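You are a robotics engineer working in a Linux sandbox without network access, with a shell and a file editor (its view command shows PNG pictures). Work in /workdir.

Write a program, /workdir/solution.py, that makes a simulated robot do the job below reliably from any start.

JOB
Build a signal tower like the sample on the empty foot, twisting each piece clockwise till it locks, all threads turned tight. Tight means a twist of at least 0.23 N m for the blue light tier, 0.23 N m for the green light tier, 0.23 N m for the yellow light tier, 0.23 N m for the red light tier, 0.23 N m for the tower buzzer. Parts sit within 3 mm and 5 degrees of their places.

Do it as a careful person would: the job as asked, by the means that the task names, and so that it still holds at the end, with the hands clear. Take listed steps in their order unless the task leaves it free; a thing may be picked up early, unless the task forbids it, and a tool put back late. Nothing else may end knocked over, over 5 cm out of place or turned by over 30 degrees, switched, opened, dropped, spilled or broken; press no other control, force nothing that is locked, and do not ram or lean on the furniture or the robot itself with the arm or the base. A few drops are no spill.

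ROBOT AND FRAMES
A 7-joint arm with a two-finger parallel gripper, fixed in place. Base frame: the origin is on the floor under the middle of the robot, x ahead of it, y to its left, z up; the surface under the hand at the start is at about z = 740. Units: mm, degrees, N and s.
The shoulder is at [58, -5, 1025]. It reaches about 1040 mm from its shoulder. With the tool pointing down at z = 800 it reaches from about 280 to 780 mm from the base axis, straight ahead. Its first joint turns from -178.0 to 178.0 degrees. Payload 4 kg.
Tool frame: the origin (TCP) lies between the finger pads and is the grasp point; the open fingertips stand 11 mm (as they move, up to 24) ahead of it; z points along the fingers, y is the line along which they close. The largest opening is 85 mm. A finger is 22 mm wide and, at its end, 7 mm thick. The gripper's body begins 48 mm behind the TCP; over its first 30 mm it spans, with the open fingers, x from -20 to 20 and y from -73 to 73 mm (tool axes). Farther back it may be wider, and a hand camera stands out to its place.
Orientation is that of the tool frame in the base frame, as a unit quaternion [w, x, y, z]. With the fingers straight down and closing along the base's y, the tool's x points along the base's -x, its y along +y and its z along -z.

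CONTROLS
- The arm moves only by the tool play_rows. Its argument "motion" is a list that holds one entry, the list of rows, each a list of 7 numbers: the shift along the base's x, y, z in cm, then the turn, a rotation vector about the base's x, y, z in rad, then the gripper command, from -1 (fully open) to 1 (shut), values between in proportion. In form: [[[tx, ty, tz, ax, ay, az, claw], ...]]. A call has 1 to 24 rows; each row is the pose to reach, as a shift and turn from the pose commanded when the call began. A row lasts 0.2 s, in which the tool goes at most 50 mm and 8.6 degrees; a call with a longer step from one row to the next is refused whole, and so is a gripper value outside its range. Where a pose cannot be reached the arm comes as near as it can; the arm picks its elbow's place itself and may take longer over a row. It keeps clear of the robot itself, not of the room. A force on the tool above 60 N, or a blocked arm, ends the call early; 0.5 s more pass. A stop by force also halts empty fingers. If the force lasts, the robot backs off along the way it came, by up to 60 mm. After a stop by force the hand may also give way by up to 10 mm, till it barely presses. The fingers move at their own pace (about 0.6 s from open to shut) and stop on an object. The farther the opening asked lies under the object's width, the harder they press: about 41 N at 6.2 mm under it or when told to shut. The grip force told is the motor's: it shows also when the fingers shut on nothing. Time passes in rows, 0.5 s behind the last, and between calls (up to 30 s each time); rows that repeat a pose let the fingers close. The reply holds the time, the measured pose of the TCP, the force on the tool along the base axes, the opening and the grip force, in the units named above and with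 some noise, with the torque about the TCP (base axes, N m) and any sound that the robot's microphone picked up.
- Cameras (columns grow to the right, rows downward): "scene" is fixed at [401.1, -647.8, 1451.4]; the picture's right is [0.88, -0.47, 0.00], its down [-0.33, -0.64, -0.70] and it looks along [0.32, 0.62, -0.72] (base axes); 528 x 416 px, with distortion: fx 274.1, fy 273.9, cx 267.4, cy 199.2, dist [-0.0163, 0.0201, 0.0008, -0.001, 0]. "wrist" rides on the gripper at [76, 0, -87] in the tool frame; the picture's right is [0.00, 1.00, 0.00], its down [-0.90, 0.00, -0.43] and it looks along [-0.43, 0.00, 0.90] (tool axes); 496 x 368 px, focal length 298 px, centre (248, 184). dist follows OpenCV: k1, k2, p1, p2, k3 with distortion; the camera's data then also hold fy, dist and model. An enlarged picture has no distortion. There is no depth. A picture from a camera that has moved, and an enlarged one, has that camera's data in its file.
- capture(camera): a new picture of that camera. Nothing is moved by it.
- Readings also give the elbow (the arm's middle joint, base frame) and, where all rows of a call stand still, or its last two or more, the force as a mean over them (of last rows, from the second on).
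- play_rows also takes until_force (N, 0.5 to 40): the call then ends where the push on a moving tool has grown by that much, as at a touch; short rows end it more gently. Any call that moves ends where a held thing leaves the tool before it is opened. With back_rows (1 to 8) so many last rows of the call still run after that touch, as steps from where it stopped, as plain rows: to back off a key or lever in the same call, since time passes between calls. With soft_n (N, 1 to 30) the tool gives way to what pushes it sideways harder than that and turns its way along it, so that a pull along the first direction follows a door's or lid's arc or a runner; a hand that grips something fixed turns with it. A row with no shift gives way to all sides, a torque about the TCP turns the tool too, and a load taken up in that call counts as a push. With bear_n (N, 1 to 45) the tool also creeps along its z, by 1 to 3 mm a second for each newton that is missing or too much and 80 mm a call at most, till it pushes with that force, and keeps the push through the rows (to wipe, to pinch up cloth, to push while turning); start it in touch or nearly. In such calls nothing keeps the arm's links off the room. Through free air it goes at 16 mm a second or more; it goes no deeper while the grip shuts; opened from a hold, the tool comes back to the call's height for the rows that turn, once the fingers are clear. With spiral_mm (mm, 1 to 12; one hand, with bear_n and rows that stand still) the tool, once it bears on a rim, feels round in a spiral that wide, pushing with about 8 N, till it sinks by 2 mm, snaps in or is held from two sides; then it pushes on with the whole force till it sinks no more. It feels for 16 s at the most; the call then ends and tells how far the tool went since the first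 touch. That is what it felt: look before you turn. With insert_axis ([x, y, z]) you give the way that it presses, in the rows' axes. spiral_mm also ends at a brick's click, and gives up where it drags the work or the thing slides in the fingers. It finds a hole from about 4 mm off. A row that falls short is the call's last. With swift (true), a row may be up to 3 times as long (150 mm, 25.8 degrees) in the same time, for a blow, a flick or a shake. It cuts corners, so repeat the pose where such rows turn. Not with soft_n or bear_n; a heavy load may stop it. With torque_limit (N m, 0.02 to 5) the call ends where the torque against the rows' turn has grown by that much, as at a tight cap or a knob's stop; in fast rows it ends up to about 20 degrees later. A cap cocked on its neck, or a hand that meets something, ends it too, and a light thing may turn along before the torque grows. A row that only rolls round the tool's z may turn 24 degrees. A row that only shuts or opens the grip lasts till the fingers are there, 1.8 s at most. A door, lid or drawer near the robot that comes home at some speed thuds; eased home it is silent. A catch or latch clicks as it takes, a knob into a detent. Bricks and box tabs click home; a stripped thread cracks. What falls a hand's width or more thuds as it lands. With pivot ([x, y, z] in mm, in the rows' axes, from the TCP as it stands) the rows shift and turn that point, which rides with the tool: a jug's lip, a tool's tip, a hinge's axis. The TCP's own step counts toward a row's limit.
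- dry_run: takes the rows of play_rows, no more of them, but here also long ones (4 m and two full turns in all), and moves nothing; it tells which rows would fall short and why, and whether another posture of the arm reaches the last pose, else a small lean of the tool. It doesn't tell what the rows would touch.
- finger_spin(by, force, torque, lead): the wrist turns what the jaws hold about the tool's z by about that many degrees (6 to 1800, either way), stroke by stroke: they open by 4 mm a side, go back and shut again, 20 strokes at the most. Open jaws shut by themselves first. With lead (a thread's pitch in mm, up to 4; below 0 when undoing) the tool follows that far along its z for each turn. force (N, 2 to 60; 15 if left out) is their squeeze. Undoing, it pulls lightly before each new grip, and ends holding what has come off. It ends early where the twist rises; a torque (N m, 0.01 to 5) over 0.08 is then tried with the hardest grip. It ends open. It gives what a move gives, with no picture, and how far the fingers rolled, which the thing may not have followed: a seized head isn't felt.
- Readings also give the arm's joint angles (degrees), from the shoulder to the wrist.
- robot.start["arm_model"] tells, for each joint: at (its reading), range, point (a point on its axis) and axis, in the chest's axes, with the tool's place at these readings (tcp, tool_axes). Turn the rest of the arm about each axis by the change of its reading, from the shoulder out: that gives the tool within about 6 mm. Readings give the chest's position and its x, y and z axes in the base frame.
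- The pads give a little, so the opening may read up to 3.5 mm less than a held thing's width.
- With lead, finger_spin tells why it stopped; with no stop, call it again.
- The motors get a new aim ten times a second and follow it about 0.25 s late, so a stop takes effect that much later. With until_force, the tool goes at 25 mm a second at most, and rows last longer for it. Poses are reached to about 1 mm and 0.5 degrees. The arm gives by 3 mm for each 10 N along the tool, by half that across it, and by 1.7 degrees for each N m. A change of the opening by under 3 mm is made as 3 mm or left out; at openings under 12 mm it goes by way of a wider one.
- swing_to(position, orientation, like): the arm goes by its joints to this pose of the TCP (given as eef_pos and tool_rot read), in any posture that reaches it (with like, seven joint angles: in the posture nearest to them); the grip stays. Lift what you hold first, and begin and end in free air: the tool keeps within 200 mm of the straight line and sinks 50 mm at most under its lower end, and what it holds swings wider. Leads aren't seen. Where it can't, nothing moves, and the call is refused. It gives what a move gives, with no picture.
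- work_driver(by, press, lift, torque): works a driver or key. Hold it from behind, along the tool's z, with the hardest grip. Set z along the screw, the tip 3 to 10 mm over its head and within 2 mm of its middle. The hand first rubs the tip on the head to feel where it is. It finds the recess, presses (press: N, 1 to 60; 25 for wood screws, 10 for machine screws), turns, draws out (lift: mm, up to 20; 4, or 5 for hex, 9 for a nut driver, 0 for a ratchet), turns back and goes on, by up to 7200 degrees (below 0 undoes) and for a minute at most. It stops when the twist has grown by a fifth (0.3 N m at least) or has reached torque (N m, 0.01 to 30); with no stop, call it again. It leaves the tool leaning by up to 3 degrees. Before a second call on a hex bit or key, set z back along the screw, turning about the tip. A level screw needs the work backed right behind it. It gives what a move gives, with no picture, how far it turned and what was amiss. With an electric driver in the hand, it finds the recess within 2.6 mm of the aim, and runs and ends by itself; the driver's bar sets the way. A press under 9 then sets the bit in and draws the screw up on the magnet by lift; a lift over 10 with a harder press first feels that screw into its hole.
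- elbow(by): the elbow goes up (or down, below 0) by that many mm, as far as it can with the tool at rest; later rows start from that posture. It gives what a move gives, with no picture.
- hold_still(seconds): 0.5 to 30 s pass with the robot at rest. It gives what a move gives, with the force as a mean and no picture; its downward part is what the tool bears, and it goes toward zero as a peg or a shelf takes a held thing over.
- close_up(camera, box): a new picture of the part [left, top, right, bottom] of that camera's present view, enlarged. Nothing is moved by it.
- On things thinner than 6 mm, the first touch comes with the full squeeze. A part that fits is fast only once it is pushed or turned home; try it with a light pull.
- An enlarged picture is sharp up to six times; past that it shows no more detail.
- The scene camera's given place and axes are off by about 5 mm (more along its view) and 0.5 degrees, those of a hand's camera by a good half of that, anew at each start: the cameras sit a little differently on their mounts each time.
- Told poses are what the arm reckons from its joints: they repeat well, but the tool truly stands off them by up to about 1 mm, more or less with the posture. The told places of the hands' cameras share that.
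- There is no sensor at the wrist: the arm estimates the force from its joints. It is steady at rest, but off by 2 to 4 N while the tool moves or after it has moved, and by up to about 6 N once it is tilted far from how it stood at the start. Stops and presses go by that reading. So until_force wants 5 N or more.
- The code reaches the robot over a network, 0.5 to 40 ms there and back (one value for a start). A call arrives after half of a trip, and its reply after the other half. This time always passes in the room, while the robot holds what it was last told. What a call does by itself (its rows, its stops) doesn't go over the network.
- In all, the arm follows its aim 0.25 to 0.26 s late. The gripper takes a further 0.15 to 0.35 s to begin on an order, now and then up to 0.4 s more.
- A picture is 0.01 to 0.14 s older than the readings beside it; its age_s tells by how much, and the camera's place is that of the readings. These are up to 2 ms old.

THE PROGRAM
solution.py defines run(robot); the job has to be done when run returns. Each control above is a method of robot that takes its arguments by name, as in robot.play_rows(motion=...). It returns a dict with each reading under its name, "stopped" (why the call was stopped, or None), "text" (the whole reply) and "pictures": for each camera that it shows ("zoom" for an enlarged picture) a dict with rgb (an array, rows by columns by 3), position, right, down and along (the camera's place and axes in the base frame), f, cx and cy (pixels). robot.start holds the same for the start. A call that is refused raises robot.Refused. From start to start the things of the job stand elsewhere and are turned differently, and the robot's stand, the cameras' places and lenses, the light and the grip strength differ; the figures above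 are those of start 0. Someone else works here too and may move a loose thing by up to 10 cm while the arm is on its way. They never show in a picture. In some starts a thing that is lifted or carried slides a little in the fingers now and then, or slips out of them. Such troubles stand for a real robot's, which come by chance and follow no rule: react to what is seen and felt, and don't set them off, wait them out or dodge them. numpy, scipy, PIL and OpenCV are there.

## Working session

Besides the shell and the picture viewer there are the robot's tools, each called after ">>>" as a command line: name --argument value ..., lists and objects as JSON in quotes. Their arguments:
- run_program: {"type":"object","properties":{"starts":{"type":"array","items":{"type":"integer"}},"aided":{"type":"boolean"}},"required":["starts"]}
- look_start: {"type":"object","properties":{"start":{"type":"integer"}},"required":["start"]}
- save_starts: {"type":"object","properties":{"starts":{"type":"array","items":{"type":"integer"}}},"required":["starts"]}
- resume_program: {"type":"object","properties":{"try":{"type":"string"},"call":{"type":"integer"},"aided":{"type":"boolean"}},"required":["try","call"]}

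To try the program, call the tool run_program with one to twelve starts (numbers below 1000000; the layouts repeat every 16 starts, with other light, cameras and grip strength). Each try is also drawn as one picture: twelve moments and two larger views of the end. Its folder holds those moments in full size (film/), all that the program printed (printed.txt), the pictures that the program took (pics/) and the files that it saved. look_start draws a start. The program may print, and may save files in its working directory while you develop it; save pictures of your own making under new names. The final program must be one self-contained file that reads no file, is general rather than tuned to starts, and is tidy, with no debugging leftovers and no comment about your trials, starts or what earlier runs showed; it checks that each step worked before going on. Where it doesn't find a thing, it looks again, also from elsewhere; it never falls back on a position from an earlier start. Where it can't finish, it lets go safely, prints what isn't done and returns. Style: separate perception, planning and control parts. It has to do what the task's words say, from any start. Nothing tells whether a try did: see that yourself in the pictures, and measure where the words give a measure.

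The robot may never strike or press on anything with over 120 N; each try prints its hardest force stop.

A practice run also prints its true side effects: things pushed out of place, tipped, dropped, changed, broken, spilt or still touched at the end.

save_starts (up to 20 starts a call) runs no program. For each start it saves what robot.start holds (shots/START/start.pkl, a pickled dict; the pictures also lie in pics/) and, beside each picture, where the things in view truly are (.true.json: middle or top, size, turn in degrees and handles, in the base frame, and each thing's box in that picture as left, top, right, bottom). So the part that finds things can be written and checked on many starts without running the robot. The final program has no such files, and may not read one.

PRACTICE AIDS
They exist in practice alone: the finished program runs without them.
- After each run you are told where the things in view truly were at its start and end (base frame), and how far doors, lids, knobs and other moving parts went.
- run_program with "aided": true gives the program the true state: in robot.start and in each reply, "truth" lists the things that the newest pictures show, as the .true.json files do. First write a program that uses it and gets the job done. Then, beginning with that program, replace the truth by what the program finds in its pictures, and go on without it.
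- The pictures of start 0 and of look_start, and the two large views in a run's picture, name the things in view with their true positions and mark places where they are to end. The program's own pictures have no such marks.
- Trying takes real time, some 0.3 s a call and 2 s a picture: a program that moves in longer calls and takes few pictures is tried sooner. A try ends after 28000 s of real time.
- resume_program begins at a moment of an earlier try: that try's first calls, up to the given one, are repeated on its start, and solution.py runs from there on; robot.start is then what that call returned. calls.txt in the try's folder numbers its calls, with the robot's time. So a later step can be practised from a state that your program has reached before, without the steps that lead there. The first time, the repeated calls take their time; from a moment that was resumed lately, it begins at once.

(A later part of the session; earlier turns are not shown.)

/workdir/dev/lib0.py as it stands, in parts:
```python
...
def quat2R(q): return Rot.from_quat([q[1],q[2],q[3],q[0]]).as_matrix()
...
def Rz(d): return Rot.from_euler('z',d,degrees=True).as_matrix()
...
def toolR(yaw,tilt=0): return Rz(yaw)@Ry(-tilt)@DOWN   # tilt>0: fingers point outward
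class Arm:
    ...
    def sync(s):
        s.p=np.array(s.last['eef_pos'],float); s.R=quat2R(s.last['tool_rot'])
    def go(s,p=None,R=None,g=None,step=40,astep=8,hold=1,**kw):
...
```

```bash
cd /workdir; ls runs/003_start0 runs/003_start0/*/; head -c 2500 runs/003_start0/printed.txt; cat runs/003_start0/calls.txt | cut -c1-200; cat runs/003_start0/pics/*zoom.json | head -c 1000; python3 -c "
from PIL import Image; import glob
for f in sorted(glob.glob('runs/003_start0/pics/*.png')): print(f, Image.open(f).size)"
```

```text
runs/003_start0:
calls.txt
film
film.png
pics
printed.txt
solution.py

runs/003_start0/film/:
00_0s.png
01_0s.png
02_6s.png
03_6s.png
04_6s.png
05_6s.png
06_12s.png
07_12s.png
08_12s.png
09_12s.png
10_12s.png
11_12s.png

runs/003_start0/pics/:
000_scene.json
000_scene.png
000_wrist.json
000_wrist.png
001_zoom.json
001_zoom.png
002_zoom.json
002_zoom.png
004_zoom.json
004_zoom.png
006_zoom.json
006_zoom.png
009_zoom.json
009_zoom.png
011_zoom.json
011_zoom.png
013_zoom.json
013_zoom.png
016_zoom.json
016_zoom.png
[{'name': 'blue light tier', 'centre': [566.0, -130.0, 762.0], 'size': [50.0, 50.0, 44.0], 'yaw': 157.0, 'tilt': 0, 'foot_top_z': [740.0, 784.0]}, {'name': 'green light tier', 'centre': [608.0, 119.0, 762.0], 'size': [50.0, 50.0, 44.0], 'yaw': 22.0, 'tilt': 0, 'foot_top_z': [740.0, 784.0]}, {'name': 'yellow light tier', 'centre': [666.0, -373.0, 762.0], 'size': [50.0, 50.0, 44.0], 'yaw': 163.0, 'tilt': 0, 'foot_top_z': [740.0, 784.0]}, {'name': 'red light tier', 'centre': [716.0, 66.0, 762.0], 'size': [50.0, 50.0, 44.0], 'yaw': 69.0, 'tilt': 0, 'foot_top_z': [740.0, 784.0]}, {'name': 'tower buzzer', 'centre': [784.0, -12.0, 754.0], 'size': [50.0, 50.0, 29.0], 'yaw': -173.0, 'tilt': 0, 'foot_top_z': [740.0, 769.0]}]
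dict_keys(['stopped', 'text', '4.17 times; it has an f, cx and cy of its own', 'truth', 'pictures']) dict_keys(['position', 'right', 'down', 'along', 'f', 'cx', 'cy', 'age_s', 'rgb'])
4.17 times; it has an f, cx and cy of its own
time_s: 2.0 | eef_pos: [560.0, -0.1, 950.0] | tool_rot: [0.0, -0.001, 1.0, 0.0] | ft_force: [1.0, 0.0, -0.9] | moment: [-0.06, 0.32, -0.07] | opening: 85.3 | gripper_force: 0.1 | joint angles: [-30.6, 42.1, -56.3, 82.3, 35.4, 74.4, 151.8] | elbow: [295.0, -149.2, 1341.2] | joints allow a turn about the tool's z of: [360.0, -40.0] | chest position: [0.0, -0.1, 1024.9] | chest axes: [[1.0, 0.0, 0.0], [0.0, 1.0, 0.0], [0.0, 0.0, 1.0]] dict_keys([])
time_s: 3.8 | eef_pos: [608.5, 119.3, 869.5] | tool_rot: [0.0, -0.001, 1.0, 0.0] | ft_force: [2.2, 1.9, -0.3] | moment: [-0.39, 0.21, 0.07] | opening: 85.3 | gripper_force: 0.0 | joint angles: [-11.7, 52.8, -49.6, 75.0, 40.2, 69.9, 140.2] | elbow: [384.2, -75.1, 1283.1] | joints allow a turn about the tool's z of: [360.0, -40.0] | chest position: [0.0, -0.1, 1024.9] | chest axes: [[1.0, 0.0, 0.0], [0.0, 1.0, 0.0], [0.0, 0.0, 1.0]]
time_s: 5.9 | eef_pos: [560.3, 119.3, 829.8] | tool_rot: [0.259, 0.002, 0.966, 0.0] | ft_force: [3.3, 0.0, 0.9] | moment: [0.34, 0.44, 0.17] | opening: 85.3 | gripper_force: 0.1 | joint angles: [-8.6, 39.7, -39.2, 120.1, 98.9, 32.6, 71.4] | elbow: [320.9, -46.2, 1350.8] | joints allow a turn about the tool's z of: [250.0, -190.0] | chest position: [0.0, -0.1, 1024.9] | chest axes: [[1.0, 0.0, 0.0], [0.0, 1.0, 0.0], [0.0, 0.0, 1.0]]
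time_s: 8.2 | eef_pos: [599.6, -10.3, 899.8] | tool_rot: [0.0, -0.002, 1.0, 0.002] | ft_force: [2.5, 2.8, 0.7] | moment: [-0.18, 0.27, -0.02] | opening: 85.3 | gripper_force: 0.0 | joint angles: [-31.8, 55.5, -66.4, 77.7, 501 0.0 s close_up
2 0.1 s close_up
3 2.0 s play_rows
4 2.1 s close_up
5 3.8 s play_rows
6 3.8 s close_up
7 5.9 s play_rows
8 5.9 s close_up
9 8.2 s play_rows
10 8.3 s close_up
11 10.0 s play_rows
12 10.1 s close_up
13 11.8 s play_rows
14 11.8 s close_up
{"position": [401.1, -647.8, 1451.4], "right": [0.8847, -0.4662, 0.0], "down": [-0.3349, -0.6355, -0.6957], "along": [0.3243, 0.6154, -0.7184], "f": 1142.5, "cx": 2.0, "cy": 247.8, "age_s": 0.051}{"position": [401.1, -647.8, 1451.4], "right": [0.8847, -0.4662, 0.0], "down": [-0.3349, -0.6355, -0.6957], "along": [0.3243, 0.6154, -0.7184], "f": 1273.4, "cx": 321.6, "cy": 182.3, "age_s": 0.101}{"position": [484.2, -0.9, 1036.2], "right": [-0.0006, 1.0, 0.0], "down": [0.9029, 0.0006, 0.4297], "along": [0.4297, 0.0002, -0.9029], "f": 596.9, "cx": 248.0, "cy": 184.0, "age_s": 0.026}{"position": [532.5, 118.5, 956.0], "right": [-0.0002, 1.0, -0.0002], "down": [0.9029, 0.0003, 0.4298], "along": [0.4298, -0.0002, -0.9029], "f": 596.9, "cx": 248.0, "cy": 184.0, "age_s": 0.022}{"position": [451.3, 118.9, 866.3], "right": [0.005, 1.0, 0.0019], "down": [0.5667, -0.0045, 0.824], "along": [0.8239, -0.003, -0.5667], "f": 549.2, "cx": 248.0, "cy": 338.6, "age_s": 0.017}{"position": [523.9, -11.3, 986.5runs/003_start0/pics/000_scene.png (528, 416)
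runs/003_start0/pics/000_wrist.png (496, 368)
runs/003_start0/pics/001_zoom.png (528, 419)
runs/003_start0/pics/002_zoom.png (528, 419)
runs/003_start0/pics/004_zoom.png (496, 368)
runs/003_start0/pics/006_zoom.png (496, 368)
runs/003_start0/pics/009_zoom.png (496, 368)
runs/003_start0/pics/011_zoom.png (496, 368)
runs/003_start0/pics/013_zoom.png (496, 368)
runs/003_start0/pics/016_zoom.png (496, 368)
```

View /workdir/runs/003_start0/film.png

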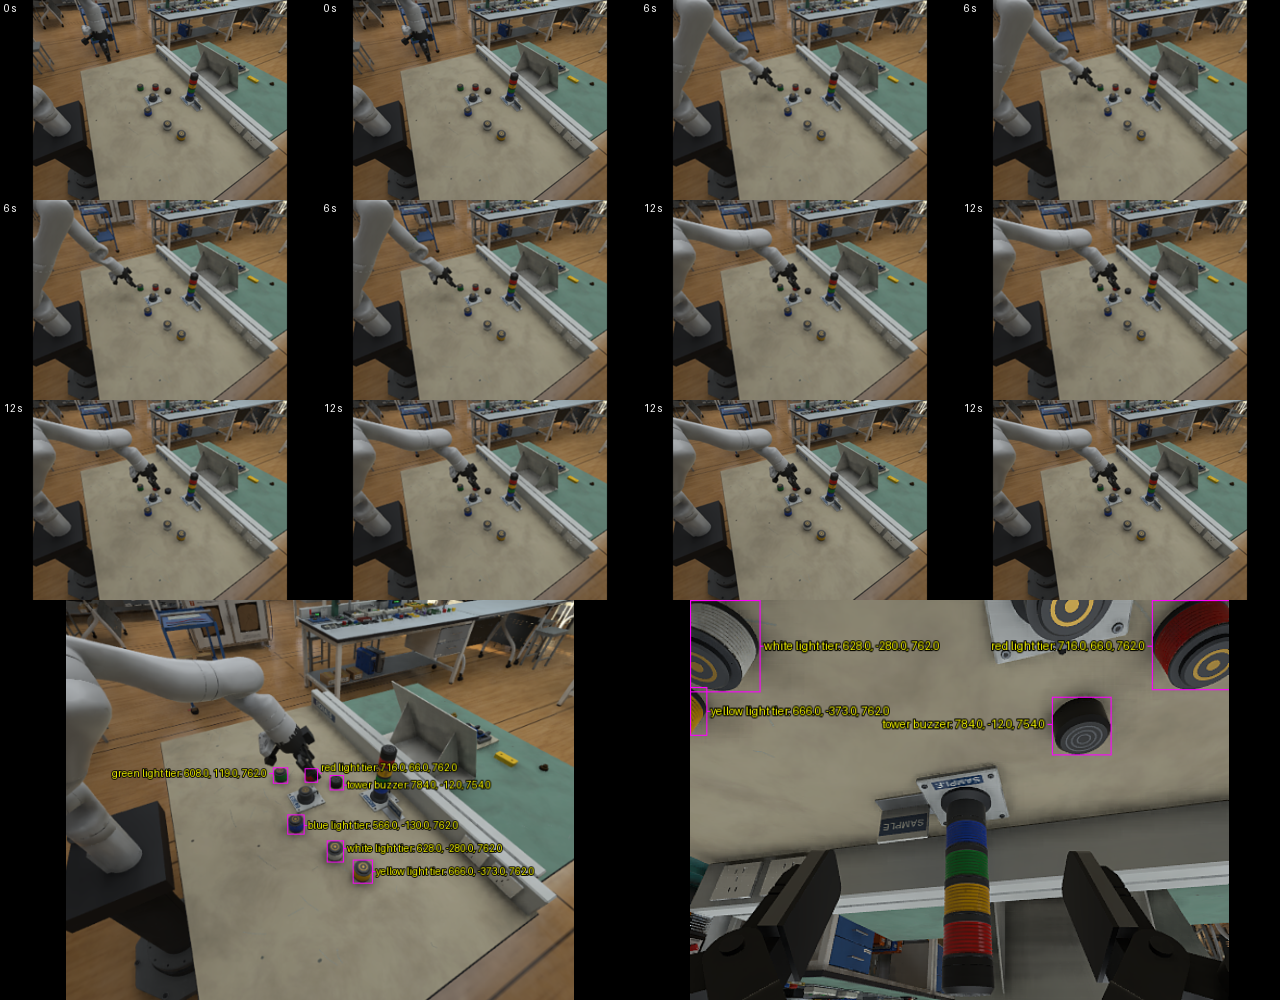

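```bash
cd /workdir; cat > dev/mont.py <<'EOF'
import sys,glob,numpy as np
from PIL import Image, ImageDraw
def mont(files,out,cols=3,scale=1.0):
    ims=[Image.open(f).convert('RGB') for f in files]
    ims=[i.resize((int(i.width*scale),int(i.height*scale)),Image.LANCZOS) for i in ims]
    w=max(i.width for i in ims);h=max(i.height for i in ims)
    rows=(len(ims)+cols-1)//cols
    M=Image.new('RGB',(w*cols,h*rows))
    for k,(i,f) in enumerate(zip(ims,files)):
        M.paste(i,((k%cols)*w,(k//cols)*h)); ImageDraw.Draw(M).text(((k%cols)*w+3,(k//cols)*h+3),'/'.join(f.split('/')[-3::2]),fill=(255,0,255))
    M.save(out)
if __name__=='__main__':
    mont(sys.argv[4:],sys.argv[1],int(sys.argv[2]),float(sys.argv[3]))
EOF
python3 dev/mont.py pics/m.png 3 1 runs/003_start0/pics/*zoom.png
```

```text
(no output)
```

View /workdir/pics/m.png

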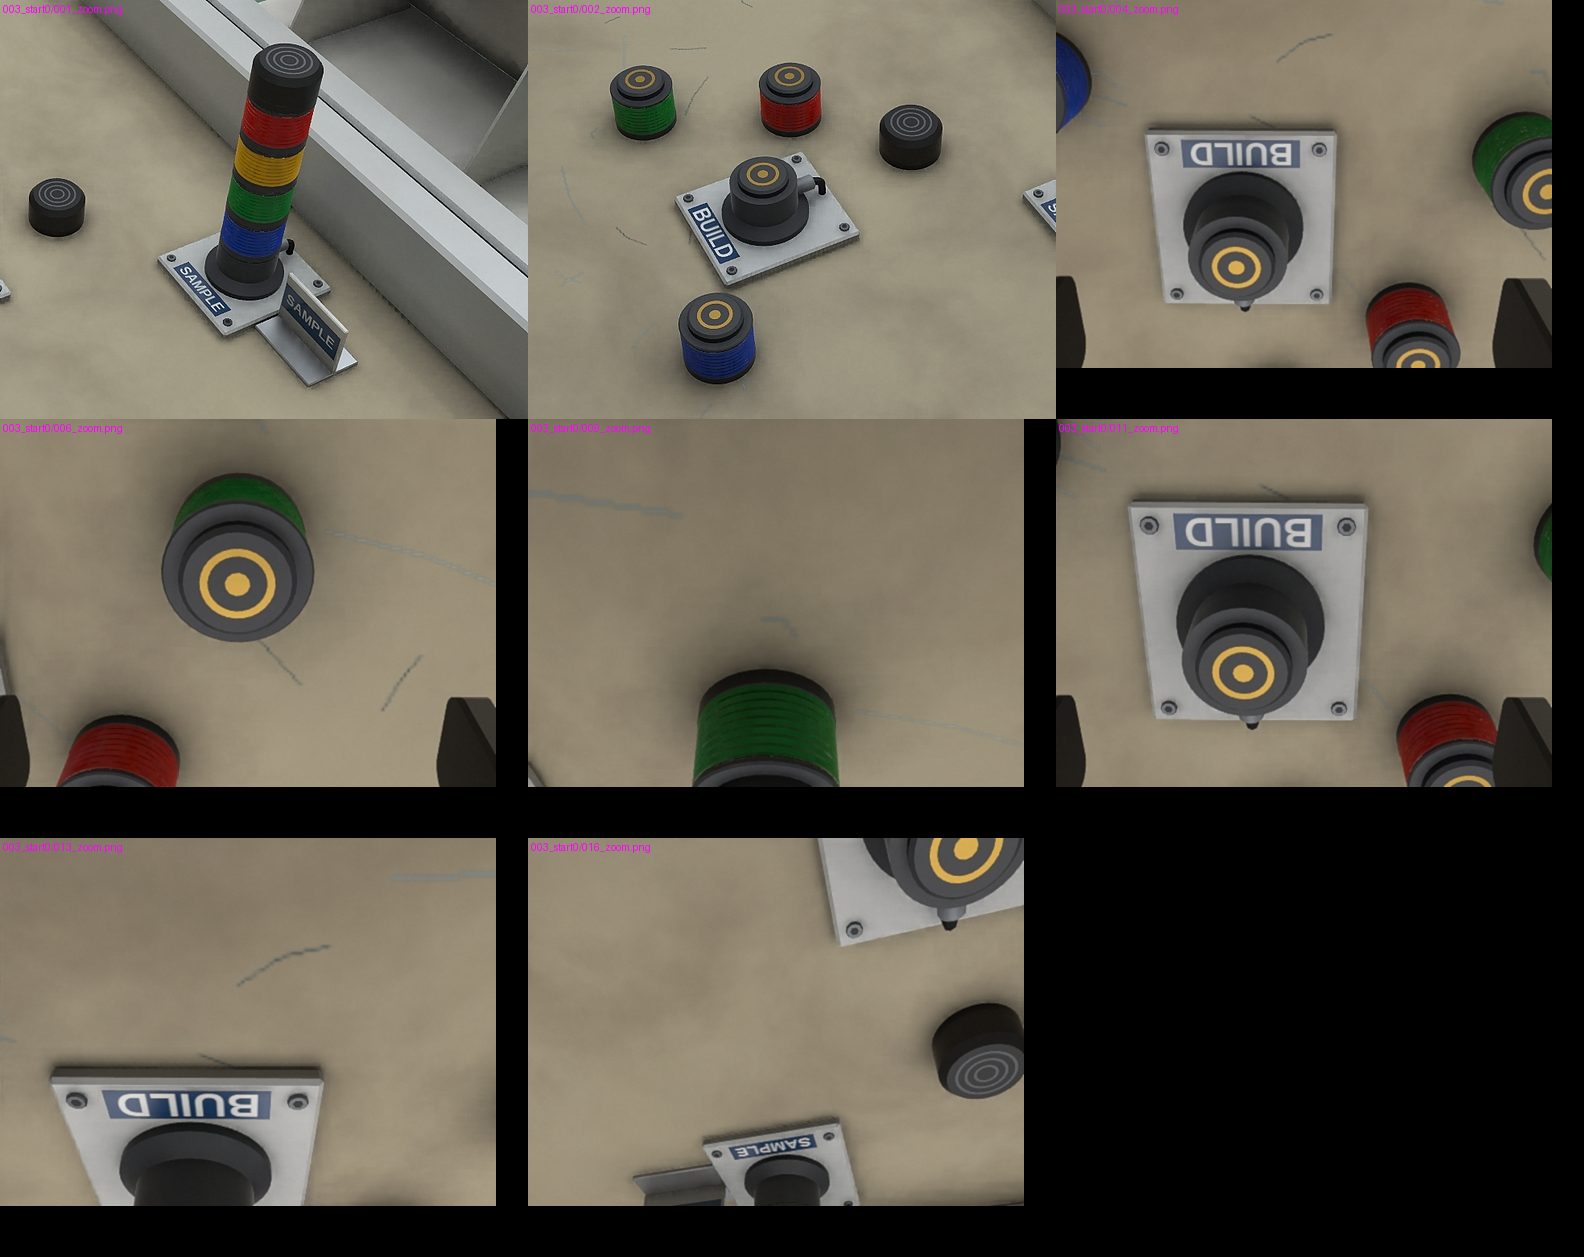

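```bash
cd /workdir; cat > dev/geo.py <<'EOF'
import json,numpy as np,cv2
from PIL import Image
def load(p):
    c=json.load(open(p+'.json')); c['rgb']=np.array(Image.open(p+'.png').convert('RGB'))
    for k in('position','right','down','along'): c[k]=np.array(c[k])
    return c
def ray(c,u,v): 
    d=c['along']+(u-c['cx'])/c['f']*c['right']+(v-c['cy'])/c['f']*c['down']; return d/np.linalg.norm(d)
def proj(c,P):
    d=np.asarray(P)-c['position']; z=d@c['along']
    return np.stack([c['cx']+c['f']*(d@c['right'])/z,c['cy']+c['f']*(d@c['down'])/z],-1)
def onz(c,u,v,z):
    d=ray(c,u,v); return c['position']+d*(z-c['position'][2])/d[2]
def ortho(c,x,y,z,half,res):
    g=np.arange(-half,half+1e-6,res); X,Y=np.meshgrid(x+g,y+g,indexing='ij')
    uv=proj(c,np.stack([X,Y,np.full_like(X,z)],-1)).astype(np.float32)
    return cv2.remap(c['rgb'],uv[...,0],uv[...,1],cv2.INTER_LINEAR)
EOF
cat > /tmp/a.py <<'EOF'
import sys; sys.path.insert(0,'dev')
from geo import *
B='runs/003_start0/pics/'
def dots(c):
    im=c['rgb'].astype(int); m=((im[...,0]>170)&(im[...,0]-im[...,2]>90)).astype(np.uint8)
    n,l,st,ce=cv2.connectedComponentsWithStats(m)
    return [(ce[i],st[i]) for i in range(1,n) if st[i,4]>20]
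for n in['002','004','006','011','016']:
    c=load(B+n+'_zoom')
    for ce,st in dots(c):
        print(n,ce.round(1),st,onz(c,*ce,784).round(1),onz(c,*ce,790).round(1))
c=load(B+'006_zoom'); o=ortho(c,607.8,115.2,784,30,0.1)
Image.fromarray(o).save('pics/o.png')
g=np.arange(-30,30.001,0.1); r=np.hypot(*np.meshgrid(g,g))
for a in np.arange(0,27,0.5): print(a,o[(r>=a)&(r<a+.5)].mean(0).round())
EOF
python3 /tmp/a.py
```

```text
004 [478.5 192.6] [467 169  29  45 288] [608.7 107.8 784. ] [605.7 105.2 790. ]
004 [490.5 191.5] [485 185  11  14 126] [608.1 113.3 784. ] [605.1 110.6 790. ]
004 [179.9 266.7] [156 247  48  41 494] [650.1 -34.9 784. ] [646.2 -34.1 790. ]
004 [180.  267.3] [173 261  15  13 149] [650.5 -34.9 784. ] [646.5 -34.1 790. ]
004 [362.2 356.7] [341 350  42  18 177] [708.   61.2 784. ] [702.7  59.7 790. ]
004 [361.8 364.4] [356 361  13   7  75] [713.4  61.4 784. ] [707.9  60.  790. ]
006 [237. 164.] [ 200  130   75   69 1354] [607.4 115.  784. ] [604.8 115.1 790. ]
006 [237. 165.] [226 155  23  21 398] [607.8 115.  784. ] [605.1 115.1 790. ]
011 [186.9 252.8] [157 228  61  52 838] [650.5 -34.5 784. ] [646.7 -33.8 790. ]
011 [186.9 253.8] [178 246  19  17 248] [650.9 -34.5 784. ] [647.2 -33.8 790. ]
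011 [412.  361.4] [389 357  45  11 175] [706.1  61.8 784. ] [700.7  59.7 790. ]
016 [433.2  25.1] [402   0  73  45 769] [656.  -33.6 784. ] [652.7 -34.7 790. ]
016 [437.6   9.4] [426   0  24  21 392] [650.9 -32.1 784. ] [647.8 -33.3 790. ]
0.0 [207. 166.  80.]
0.5 [206. 165.  79.]
1.0 [206. 165.  79.]
1.5 [206. 165.  79.]
2.0 [206. 165.  79.]
2.5 [206. 165.  79.]
3.0 [205. 166.  86.]
3.5 [167. 139.  84.]
4.0 [95. 83. 63.]
4.5 [73. 72. 70.]
5.0 [72. 73. 74.]
5.5 [72. 73. 74.]
6.0 [72. 73. 74.]
6.5 [72. 72. 74.]
7.0 [72. 72. 74.]
7.5 [72. 72. 74.]
8.0 [72. 72. 73.]
8.5 [76. 71. 64.]
9.0 [120. 101.  66.]
9.5 [190. 156.  87.]
10.0 [205. 165.  81.]
10.5 [205. 164.  79.]
11.0 [205. 166.  85.]
11.5 [169. 140.  83.]
12.0 [95. 83. 62.]
12.5 [74. 71. 70.]
13.0 [73. 73. 74.]
13.5 [73. 73. 75.]
14.0 [73. 73. 75.]
14.5 [73. 73. 75.]
15.0 [73. 73. 75.]
15.5 [73. 73. 75.]
16.0 [73. 73. 75.]
16.5 [71. 71. 72.]
17.0 [56. 56. 57.]
17.5 [49. 49. 49.]
18.0 [53. 53. 54.]
18.5 [57. 57. 58.]
19.0 [58. 58. 59.]
19.5 [56. 56. 57.]
20.0 [57. 57. 57.]
20.5 [65. 64. 63.]
21.0 [76. 74. 71.]
21.5 [83. 80. 75.]
22.0 [88. 85. 79.]
22.5 [93. 89. 82.]
23.0 [97. 92. 84.]
23.5 [100.  95.  86.]
24.0 [104.  98.  88.]
24.5 [106. 100.  89.]
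25.0 [108. 102.  90.]
25.5 [108. 102.  88.]
26.0 [107. 102.  86.]
26.5 [107. 104.  85.]
```

```bash
cd /workdir; cat > dev/e2.py <<'EOF'
def T(o,name):
    for t in o.get('truth') or []:
        if name in t['name']: return t
def pr(tag,o):
    t=o['text'].replace('\n',' | ')
    import re
    t=re.sub(r'\| chest position.*?\]\]','',t); t=re.sub(r'\| elbow: \[.*?\]','',t)
    print(tag,o['stopped'],t)
def run(robot):
    a=Arm(robot)
    o=a.go([566,-130,860],toolR(0)); pr('hover',o)
    o=robot.capture(camera='wrist')
    o=a.go([566,-130,767],step=20); pr('down',o)
    o=robot.capture(camera='wrist')
    o=a.go(g=1,hold=3); pr('grip',o)
    o=robot.capture(camera='wrist'); print(T(o,'blue'))
    o=a.go([566,-130,840],step=20); pr('up',o)
    o=robot.capture(camera='wrist'); print(T(o,'blue'))
    o=a.go([651,-30.5,840],step=30); pr('over',o)
    o=a.go([651,-30.5,818],step=20,hold=3); pr('over',o)
    o=robot.capture(camera='wrist'); print(T(o,'blue'))
    o=robot.close_up(camera='scene',box=[220,170,280,230]); print(T(o,'blue'))
    o=a.go([651,-30.5,795],step=2,hold=0,until_force=8); pr('touch',o)
    o=robot.hold_still(seconds=0.5); pr('still',o)
    o=robot.close_up(camera='scene',box=[220,170,280,230]); print(T(o,'blue'))
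    o=robot.capture(camera='wrist'); print(T(o,'blue'))
    a.sync()
    o=a.rows([(a.p,a.R,1)]*5,bear_n=10); pr('bear',o)
    o=robot.close_up(camera='scene',box=[220,170,280,230]); print(T(o,'blue'))
    o=robot.finger_spin(by=360,force=30,torque=0.35,lead=2); pr('spin',o)
    o=robot.close_up(camera='scene',box=[220,170,280,230]); print(T(o,'blue'))
    o=robot.capture(camera='wrist'); print(T(o,'blue'))
EOF
cat dev/lib0.py dev/e2.py > solution.py
```

```text
(no output)
```

>>> run_program --starts '[0]' --aided true

```text
start 0: the program ran to its end; ended at 33 s after 21 calls; force stops 0; side effects: none; picture: runs/004_start0/film.png
truly, at the start (base frame, mm): blue light tier middle [566.0, -130.0, 762.0], turned 157.0 degrees; green light tier middle [608.0, 119.0, 762.0], turned 22.0 degrees; yellow light tier middle [666.0, -373.0, 762.0], turned 163.0 degrees; red light tier middle [716.0, 66.0, 762.0], turned 69.0 degrees; tower buzzer middle [784.0, -12.0, 754.0], turned -173.0 degrees
truly, at the end (base frame, mm): blue light tier middle [648.0, -30.0, 806.0], turned 3.0 degrees; green light tier middle [608.0, 119.0, 762.0], turned 22.0 degrees; yellow light tier middle [666.0, -373.0, 762.0], turned 163.0 degrees; red light tier middle [716.0, 66.0, 762.0], turned 69.0 degrees; tower buzzer middle [784.0, -12.0, 754.0], turned -173.0 degrees; white light tier middle [628.0, -280.0, 762.0], turned -90.0 degrees
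31.0, 813.0], 'size': [50.0, 50.0, 44.0], 'yaw': 157.0, 'tilt': 0, 'foot_top_z': [791.0, 835.0]}
touch stopped in row 5: the force on the tool changed by as much as was asked; the commanded pose now lies on the row's line, as far along as the tool got time_s: 13.0 | eef_pos: [650.6, -29.9, 817.1] | tool_rot: [-0.001, -0.001, 1.0, 0.001] | ft_force: [0.9, 0.8, 0.7] | moment: [0.01, 0.43, 0.12] | opening: 50.0 | gripper_force: 39.6 | joint angles: [-24.5, 59.9, -48.1, 70.1, 43.9, 68.2, 155.6]  | joints allow a turn about the tool's z of: [360.0, -30.0]  | stopped in row 5: the force on the tool changed by as much as was asked; the commanded pose now lies on the row's line, as far along as the tool got
still None time_s: 14.0 | eef_pos: [651.2, -30.4, 817.4] | tool_rot: [0.0, -0.001, 1.0, 0.0] | ft_force: [1.9, 0.1, -0.2] | mean force: [1.44, 0.49, 0.16] | moment: [0.02, 0.32, 0.12] | opening: 50.0 | gripper_force: 39.9 | joint angles: [-24.5, 59.9, -48.1, 70.1, 43.9, 68.1, 155.6]  
{'name': 'blue light tier', 'centre': [652.0, -31.0, 812.0], 'size': [50.0, 50.0, 44.0], 'yaw': 157.0, 'tilt': 0, 'foot_top_z': [790.0, 834.0]}
{'name': 'blue light tier', 'centre': [652.0, -31.0, 812.0], 'size': [50.0, 50.0, 44.0], 'yaw': 157.0, 'tilt': 0, 'foot_top_z': [790.0, 834.0]}
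bear None time_s: 15.6 | eef_pos: [651.3, -30.3, 817.2] | tool_rot: [-0.002, -0.001, 1.0, 0.001] | ft_force: [-0.5, -0.2, 9.2] | mean force: [-0.42, -0.04, 8.19] | moment: [0.11, 0.54, 0.16] | opening: 50.0 | gripper_force: 40.3 | joint angles: [-24.4, 60.1, -48.1, 69.7, 43.8, 68.4, 155.8]  | joints allow a turn about the tool's z of: [360.0, -30.0] 
{'name': 'blue light tier', 'centre': [652.0, -31.0, 812.0], 'size': [50.0, 50.0, 44.0], 'yaw': 157.0, 'tilt': 1, 'foot_top_z': [790.0, 835.0]}
spin the twist at the wrist rose to the torque asked for time_s: 33.1 | eef_pos: [648.2, -29.0, 811.8] | tool_rot: [-0.006, 0.791, 0.612, -0.001] | ft_force: [2.7, 0.8, -2.3] | mean force: [2.55, 0.7, -2.38] | moment: [0.04, 0.4, 0.02] | opening: 73.7 | gripper_force: 0.1 | joint angles: [-14.7, 53.5, -23.6, 71.0, 21.2, 60.2, 64.5]   | fingers rolled: 147.0 | strokes: 3 | stopped: the twist at the wrist rose to the torque asked for
{'name': 'blue light tier', 'centre': [648.0, -30.0, 806.0], 'size': [50.0, 50.0, 44.0], 'yaw': 3.0, 'tilt': 0, 'foot_top_z': [784.0, 828.0]}
{'name': 'blue light tier', 'centre': [648.0, -30.0, 806.0], 'size': [50.0, 50.0, 44.0], 'yaw': 3.0, 'tilt': 0, 'foot_top_z': [784.0, 828.0]}
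```

```bash
cd /workdir; head -n 14 runs/004_start0/printed.txt | cut -c1-420;  python3 dev/mont.py pics/m.png 4 0.8 $(ls runs/004_start0/pics/*.png | tail -n +3)
```

```text
hover None time_s: 2.5 | eef_pos: [566.1, -130.1, 859.7] | tool_rot: [0.0, 0.0, 1.0, 0.001] | ft_force: [1.3, 1.4, -0.6] | moment: [-0.4, 0.29, -0.11] | opening: 85.3 | gripper_force: 0.1 | joint angles: [-42.1, 50.5, -51.8, 84.8, 41.8, 65.4, 162.7]  | joints allow a turn about the tool's z of: [360.0, -20.0] 
down None time_s: 4.3 | eef_pos: [565.4, -130.0, 767.0] | tool_rot: [0.0, -0.001, 1.0, 0.0] | ft_force: [2.2, 1.0, -0.2] | moment: [0.1, 0.53, 0.0] | opening: 85.3 | gripper_force: 0.0 | joint angles: [-39.8, 57.7, -46.1, 89.0, 48.1, 54.8, 158.1]  | joints allow a turn about the tool's z of: [360.0, -30.0] 
grip None time_s: 6.5 | eef_pos: [565.8, -130.3, 767.3] | tool_rot: [0.0, -0.001, 1.0, 0.0] | ft_force: [2.2, 2.0, 0.5] | mean force: [2.21, 1.55, 0.31] | moment: [-0.04, 0.53, 0.02] | opening: 50.0 | gripper_force: 40.2 | joint angles: [-39.8, 57.7, -46.1, 88.9, 48.1, 54.8, 158.2]  | joints allow a turn about the tool's z of: [360.0, -30.0] 
{'name': 'blue light tier', 'centre': [567.0, -131.0, 762.0], 'size': [50.0, 50.0, 44.0], 'yaw': 157.0, 'tilt': 0, 'foot_top_z': [740.0, 784.0]}
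up None time_s: 8.1 | eef_pos: [565.6, -130.0, 840.0] | tool_rot: [0.0, -0.001, 1.0, 0.0] | ft_force: [2.2, 1.6, -1.0] | moment: [-0.23, 0.59, -0.23] | opening: 50.0 | gripper_force: 40.0 | joint angles: [-41.6, 51.7, -50.4, 86.1, 42.8, 62.7, 161.9]  | joints allow a turn about the tool's z of: [360.0, -20.0] 
{'name': 'blue light tier', 'centre': [566.0, -130.0, 835.0], 'size': [50.0, 50.0, 44.0], 'yaw': 157.0, 'tilt': 0, 'foot_top_z': [813.0, 857.0]}
over None time_s: 9.8 | eef_pos: [651.1, -30.2, 839.8] | tool_rot: [0.0, -0.001, 1.0, 0.001] | ft_force: [1.4, -0.3, -2.6] | moment: [-0.06, 0.22, -0.03] | opening: 50.0 | gripper_force: 40.3 | joint angles: [-24.3, 58.0, -48.0, 69.0, 42.0, 70.1, 156.9]  | joints allow a turn about the tool's z of: [360.0, -20.0] 
over None time_s: 11.4 | eef_pos: [650.6, -30.0, 817.6] | tool_rot: [0.0, -0.001, 1.0, 0.0] | ft_force: [0.9, 0.6, -0.2] | mean force: [0.95, 0.54, -0.25] | moment: [-0.03, 0.2, 0.11] | opening: 50.0 | gripper_force: 40.2 | joint angles: [-24.5, 59.9, -48.2, 70.2, 44.0, 68.1, 155.5]  | joints allow a turn about the tool's z of: [360.0, -30.0] 
{'name': 'blue light tier', 'centre': [652.0, -31.0, 813.0], 'size': [50.0, 50.0, 44.0], 'yaw': 157.0, 'tilt': 0, 'foot_top_z': [791.0, 835.0]}
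{'name': 'blue light tier', 'centre': [652.0, -31.0, 813.0], 'size': [50.0, 50.0, 44.0], 'yaw': 157.0, 'tilt': 0, 'foot_top_z': [791.0, 835.0]}
touch stopped in row 5: the force on the tool changed by as much as was asked; the commanded pose now lies on the row's line, as far along as the tool got time_s: 13.0 | eef_pos: [650.6, -29.9, 817.1] | tool_rot: [-0.001, -0.001, 1.0, 0.001] | ft_force: [0.9, 0.8, 0.7] | moment: [0.01, 0.43, 0.12] | opening: 50.0 | gripper_force: 39.6 | joint angles: [-24.5, 59.9, -48.1, 70.1, 43.9, 68.2, 155.6]  | joints allow a tur
still None time_s: 14.0 | eef_pos: [651.2, -30.4, 817.4] | tool_rot: [0.0, -0.001, 1.0, 0.0] | ft_force: [1.9, 0.1, -0.2] | mean force: [1.44, 0.49, 0.16] | moment: [0.02, 0.32, 0.12] | opening: 50.0 | gripper_force: 39.9 | joint angles: [-24.5, 59.9, -48.1, 70.1, 43.9, 68.1, 155.6]  
{'name': 'blue light tier', 'centre': [652.0, -31.0, 812.0], 'size': [50.0, 50.0, 44.0], 'yaw': 157.0, 'tilt': 0, 'foot_top_z': [790.0, 834.0]}
{'name': 'blue light tier', 'centre': [652.0, -31.0, 812.0], 'size': [50.0, 50.0, 44.0], 'yaw': 157.0, 'tilt': 0, 'foot_top_z': [790.0, 834.0]}
```

View /workdir/pics/m.png

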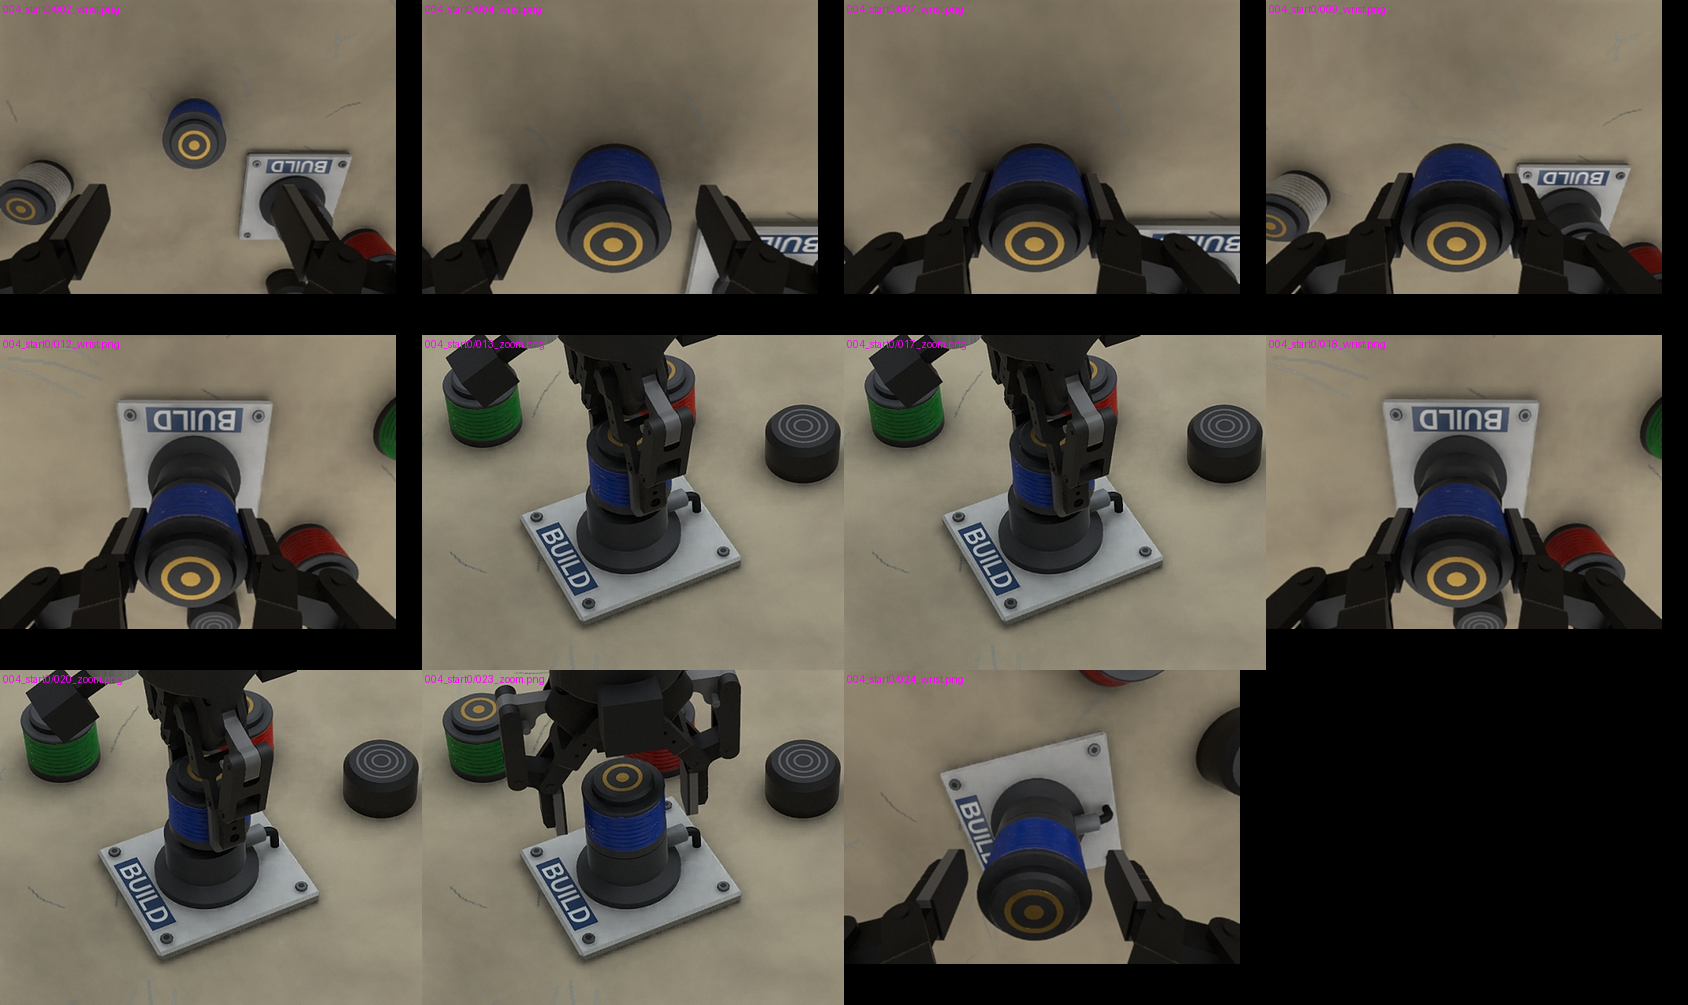

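```bash
cd /workdir; cat >> dev/lib0.py <<'EOF'
def T(o,name):
    for t in o.get('truth') or []:
        if name in t['name']: return (t['centre'],t['yaw'],t['tilt'],t['foot_top_z'])
def yawof(o):
    R=quat2R(o['tool_rot']); return round(float(np.degrees(np.arctan2(-R[1,0],-R[0,0]))),1)
def pr(tag,o,name=None):
    t=o['text'].split('\n')
    skip=('time_s','eef_pos','tool_rot','ft_force','mean force','moment','opening','gripper_force','joint','elbow','chest')
    print(tag,'t',o['time_s'],'p',o['eef_pos'],'yaw',yawof(o),'F',o.get('mean force',o['ft_force']),'M',o['moment'],'op',o['opening'],o['gripper_force'],'j7',o['joint angles'][6],T(o,name) if name else '',[x for x in t if not x.startswith(skip)])
EOF
cat > dev/e3.py <<'EOF'
def run(robot):
    a=Arm(robot)
    F=[648,-30]
    z=784
    for name,(x,y) in [('blue',(566,-130)),('green',(608,119))]:
        o=a.go([x,y,880],toolR(0),g=-1); pr('hover',o)
        o=a.go([x,y,767],step=20); pr('down',o)
        o=a.go(g=1,hold=3); pr('grip',o,name)
        o=a.go([x,y,z+70],step=20); pr('up',o,name)
        o=a.go([*F,z+70],step=30); pr('over',o)
        o=a.go([*F,z+38],step=20,hold=3); pr('over',o)
        o=robot.capture(camera='wrist'); print(T(o,name))
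        o=a.go([*F,z+20],step=2,hold=0,until_force=8); pr('touch',o,name)
        o=robot.capture(camera='wrist'); print(T(o,name))
        o=a.rows([(a.p,a.R,1)]*5,bear_n=10); pr('bear',o,name)
        o=robot.capture(camera='wrist'); print(T(o,name))
        for k in range(22):
            R0=a.R
            o=a.rows([(a.p,Rz(-5*j)@R0,1) for j in (1,2)]+[(a.p,Rz(-10)@R0,1)]*2,bear_n=8,torque_limit=0.4); pr('turn',o,name)
            o2=robot.capture(camera='wrist'); print('     ',T(o2,name))
            if o['stopped'] and 'torque' in o['stopped']: break
        o=robot.hold_still(seconds=1); pr('still',o,name)
        o=a.go(g=-1,hold=3); pr('open',o,name)
        o=a.go([*F,z+120]); pr('up',o,name)
        o=robot.capture(camera='wrist'); print(T(o,name))
        z+=38
EOF
cat dev/lib0.py dev/e3.py > solution.py
```

```text
(no output)
```

>>> run_program --starts '[0]' --aided true

```text
start 0: the program ran to its end; ended at 69 s after 70 calls; force stops 0; side effects: none; picture: runs/005_start0/film.png
truly, at the start (base frame, mm): blue light tier middle [566.0, -130.0, 762.0], turned 157.0 degrees; green light tier middle [608.0, 119.0, 762.0], turned 22.0 degrees; yellow light tier middle [666.0, -373.0, 762.0], turned 163.0 degrees; red light tier middle [716.0, 66.0, 762.0], turned 69.0 degrees; tower buzzer middle [784.0, -12.0, 754.0], turned -173.0 degrees
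truly, at the end (base frame, mm): blue light tier middle [648.0, -30.0, 806.0], turned 68.0 degrees; green light tier middle [648.0, -30.0, 845.0], turned -70.0 degrees; yellow light tier middle [666.0, -373.0, 762.0], turned 163.0 degrees; red light tier middle [716.0, 66.0, 762.0], turned 69.0 degrees; tower buzzer middle [784.0, -12.0, 754.0], turned -173.0 degrees; white light tier middle [628.0, -280.0, 762.0], turned -90.0 degrees
140.0 ([648.0, -30.0, 846.0], 0.0, 0, [824.0, 868.0]) []
      ([648.0, -30.0, 846.0], 0.0, 0, [824.0, 868.0])
turn t 54.9 p [647.7, -29.6, 850.7] yaw -29.5 F [-0.48, 3.28, 6.92] M [-0.18, 0.4, 0.08] op 50.0 38.5 j7 130.8 ([648.0, -30.0, 846.0], -10.0, 0, [824.0, 868.0]) []
      ([648.0, -30.0, 846.0], -10.0, 0, [824.0, 868.0])
turn t 56.2 p [647.8, -29.5, 850.5] yaw -39.2 F [-1.42, 2.88, 7.63] M [-0.23, 0.23, 0.05] op 50.0 38.3 j7 122.2 ([648.0, -30.0, 846.0], -20.0, 0, [824.0, 868.0]) []
      ([648.0, -30.0, 846.0], -20.0, 0, [824.0, 868.0])
turn t 57.6 p [647.8, -29.5, 850.3] yaw -49.5 F [-1.45, 1.25, 7.3] M [0.26, 0.33, 0.11] op 50.0 38.2 j7 113.1 ([648.0, -30.0, 845.0], -30.0, 0, [823.0, 868.0]) []
      ([648.0, -30.0, 845.0], -30.0, 0, [823.0, 868.0])
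turn t 59.0 p [647.8, -29.4, 850.0] yaw -59.5 F [-0.59, 3.14, 6.25] M [-0.19, 0.62, 0.19] op 50.0 38.9 j7 104.3 ([648.0, -30.0, 845.0], -40.0, 0, [823.0, 867.0]) []
      ([648.0, -30.0, 845.0], -40.0, 0, [823.0, 867.0])
turn t 60.4 p [647.9, -29.3, 849.8] yaw -69.3 F [-1.01, 2.31, 8.56] M [0.06, 0.46, 0.14] op 50.0 39.2 j7 95.8 ([648.0, -30.0, 845.0], -50.0, 0, [823.0, 867.0]) []
      ([648.0, -30.0, 845.0], -50.0, 0, [823.0, 867.0])
turn t 61.8 p [647.9, -29.3, 849.6] yaw -78.9 F [-1.05, 2.57, 5.92] M [-0.26, 0.41, 0.2] op 50.0 38.9 j7 87.4 ([648.0, -30.0, 845.0], -59.0, 0, [823.0, 867.0]) []
      ([648.0, -30.0, 845.0], -59.0, 0, [823.0, 867.0])
turn t 63.1 p [648.0, -29.2, 849.5] yaw -89.0 F [-1.8, 2.98, 7.05] M [-0.17, 0.38, 0.28] op 50.0 39.0 j7 78.6 ([648.0, -30.0, 845.0], -69.0, 0, [822.0, 867.0]) []
      ([648.0, -30.0, 845.0], -69.0, 0, [822.0, 867.0])
turn t 64.2 p [648.2, -28.3, 849.6] yaw -93.4 F [1.1, 3.4, 0.3] M [-0.26, 0.19, -0.16] op 50.0 38.7 j7 74.7 ([648.0, -30.0, 845.0], -70.0, 0, [822.0, 867.0]) ['stopped in row 3: the torque grew by the amount asked; the commanded pose is now the measured one']
      ([648.0, -30.0, 845.0], -70.0, 0, [822.0, 867.0])
still t 65.8 p [648.2, -28.4, 849.6] yaw -93.4 F [1.3, 3.68, 0.19] M [-0.27, 0.15, -0.16] op 50.0 38.9 j7 74.7 ([648.0, -30.0, 845.0], -70.0, 0, [822.0, 867.0]) []
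open t 67.7 p [648.1, -29.3, 849.4] yaw -93.2 F [2.42, 0.97, -0.84] M [0.05, 0.35, -0.07] op 85.3 0.1 j7 74.8 ([648.0, -30.0, 845.0], -70.0, 0, [822.0, 867.0]) []
up t 69.2 p [647.8, -30.8, 941.6] yaw -93.2 F [1.7, 0.6, -2.4] M [-0.07, 0.32, 0.06] op 85.3 0.0 j7 77.4 ([648.0, -30.0, 845.0], -70.0, 0, [822.0, 867.0]) []
([648.0, -30.0, 845.0], -70.0, 0, [822.0, 867.0])
```

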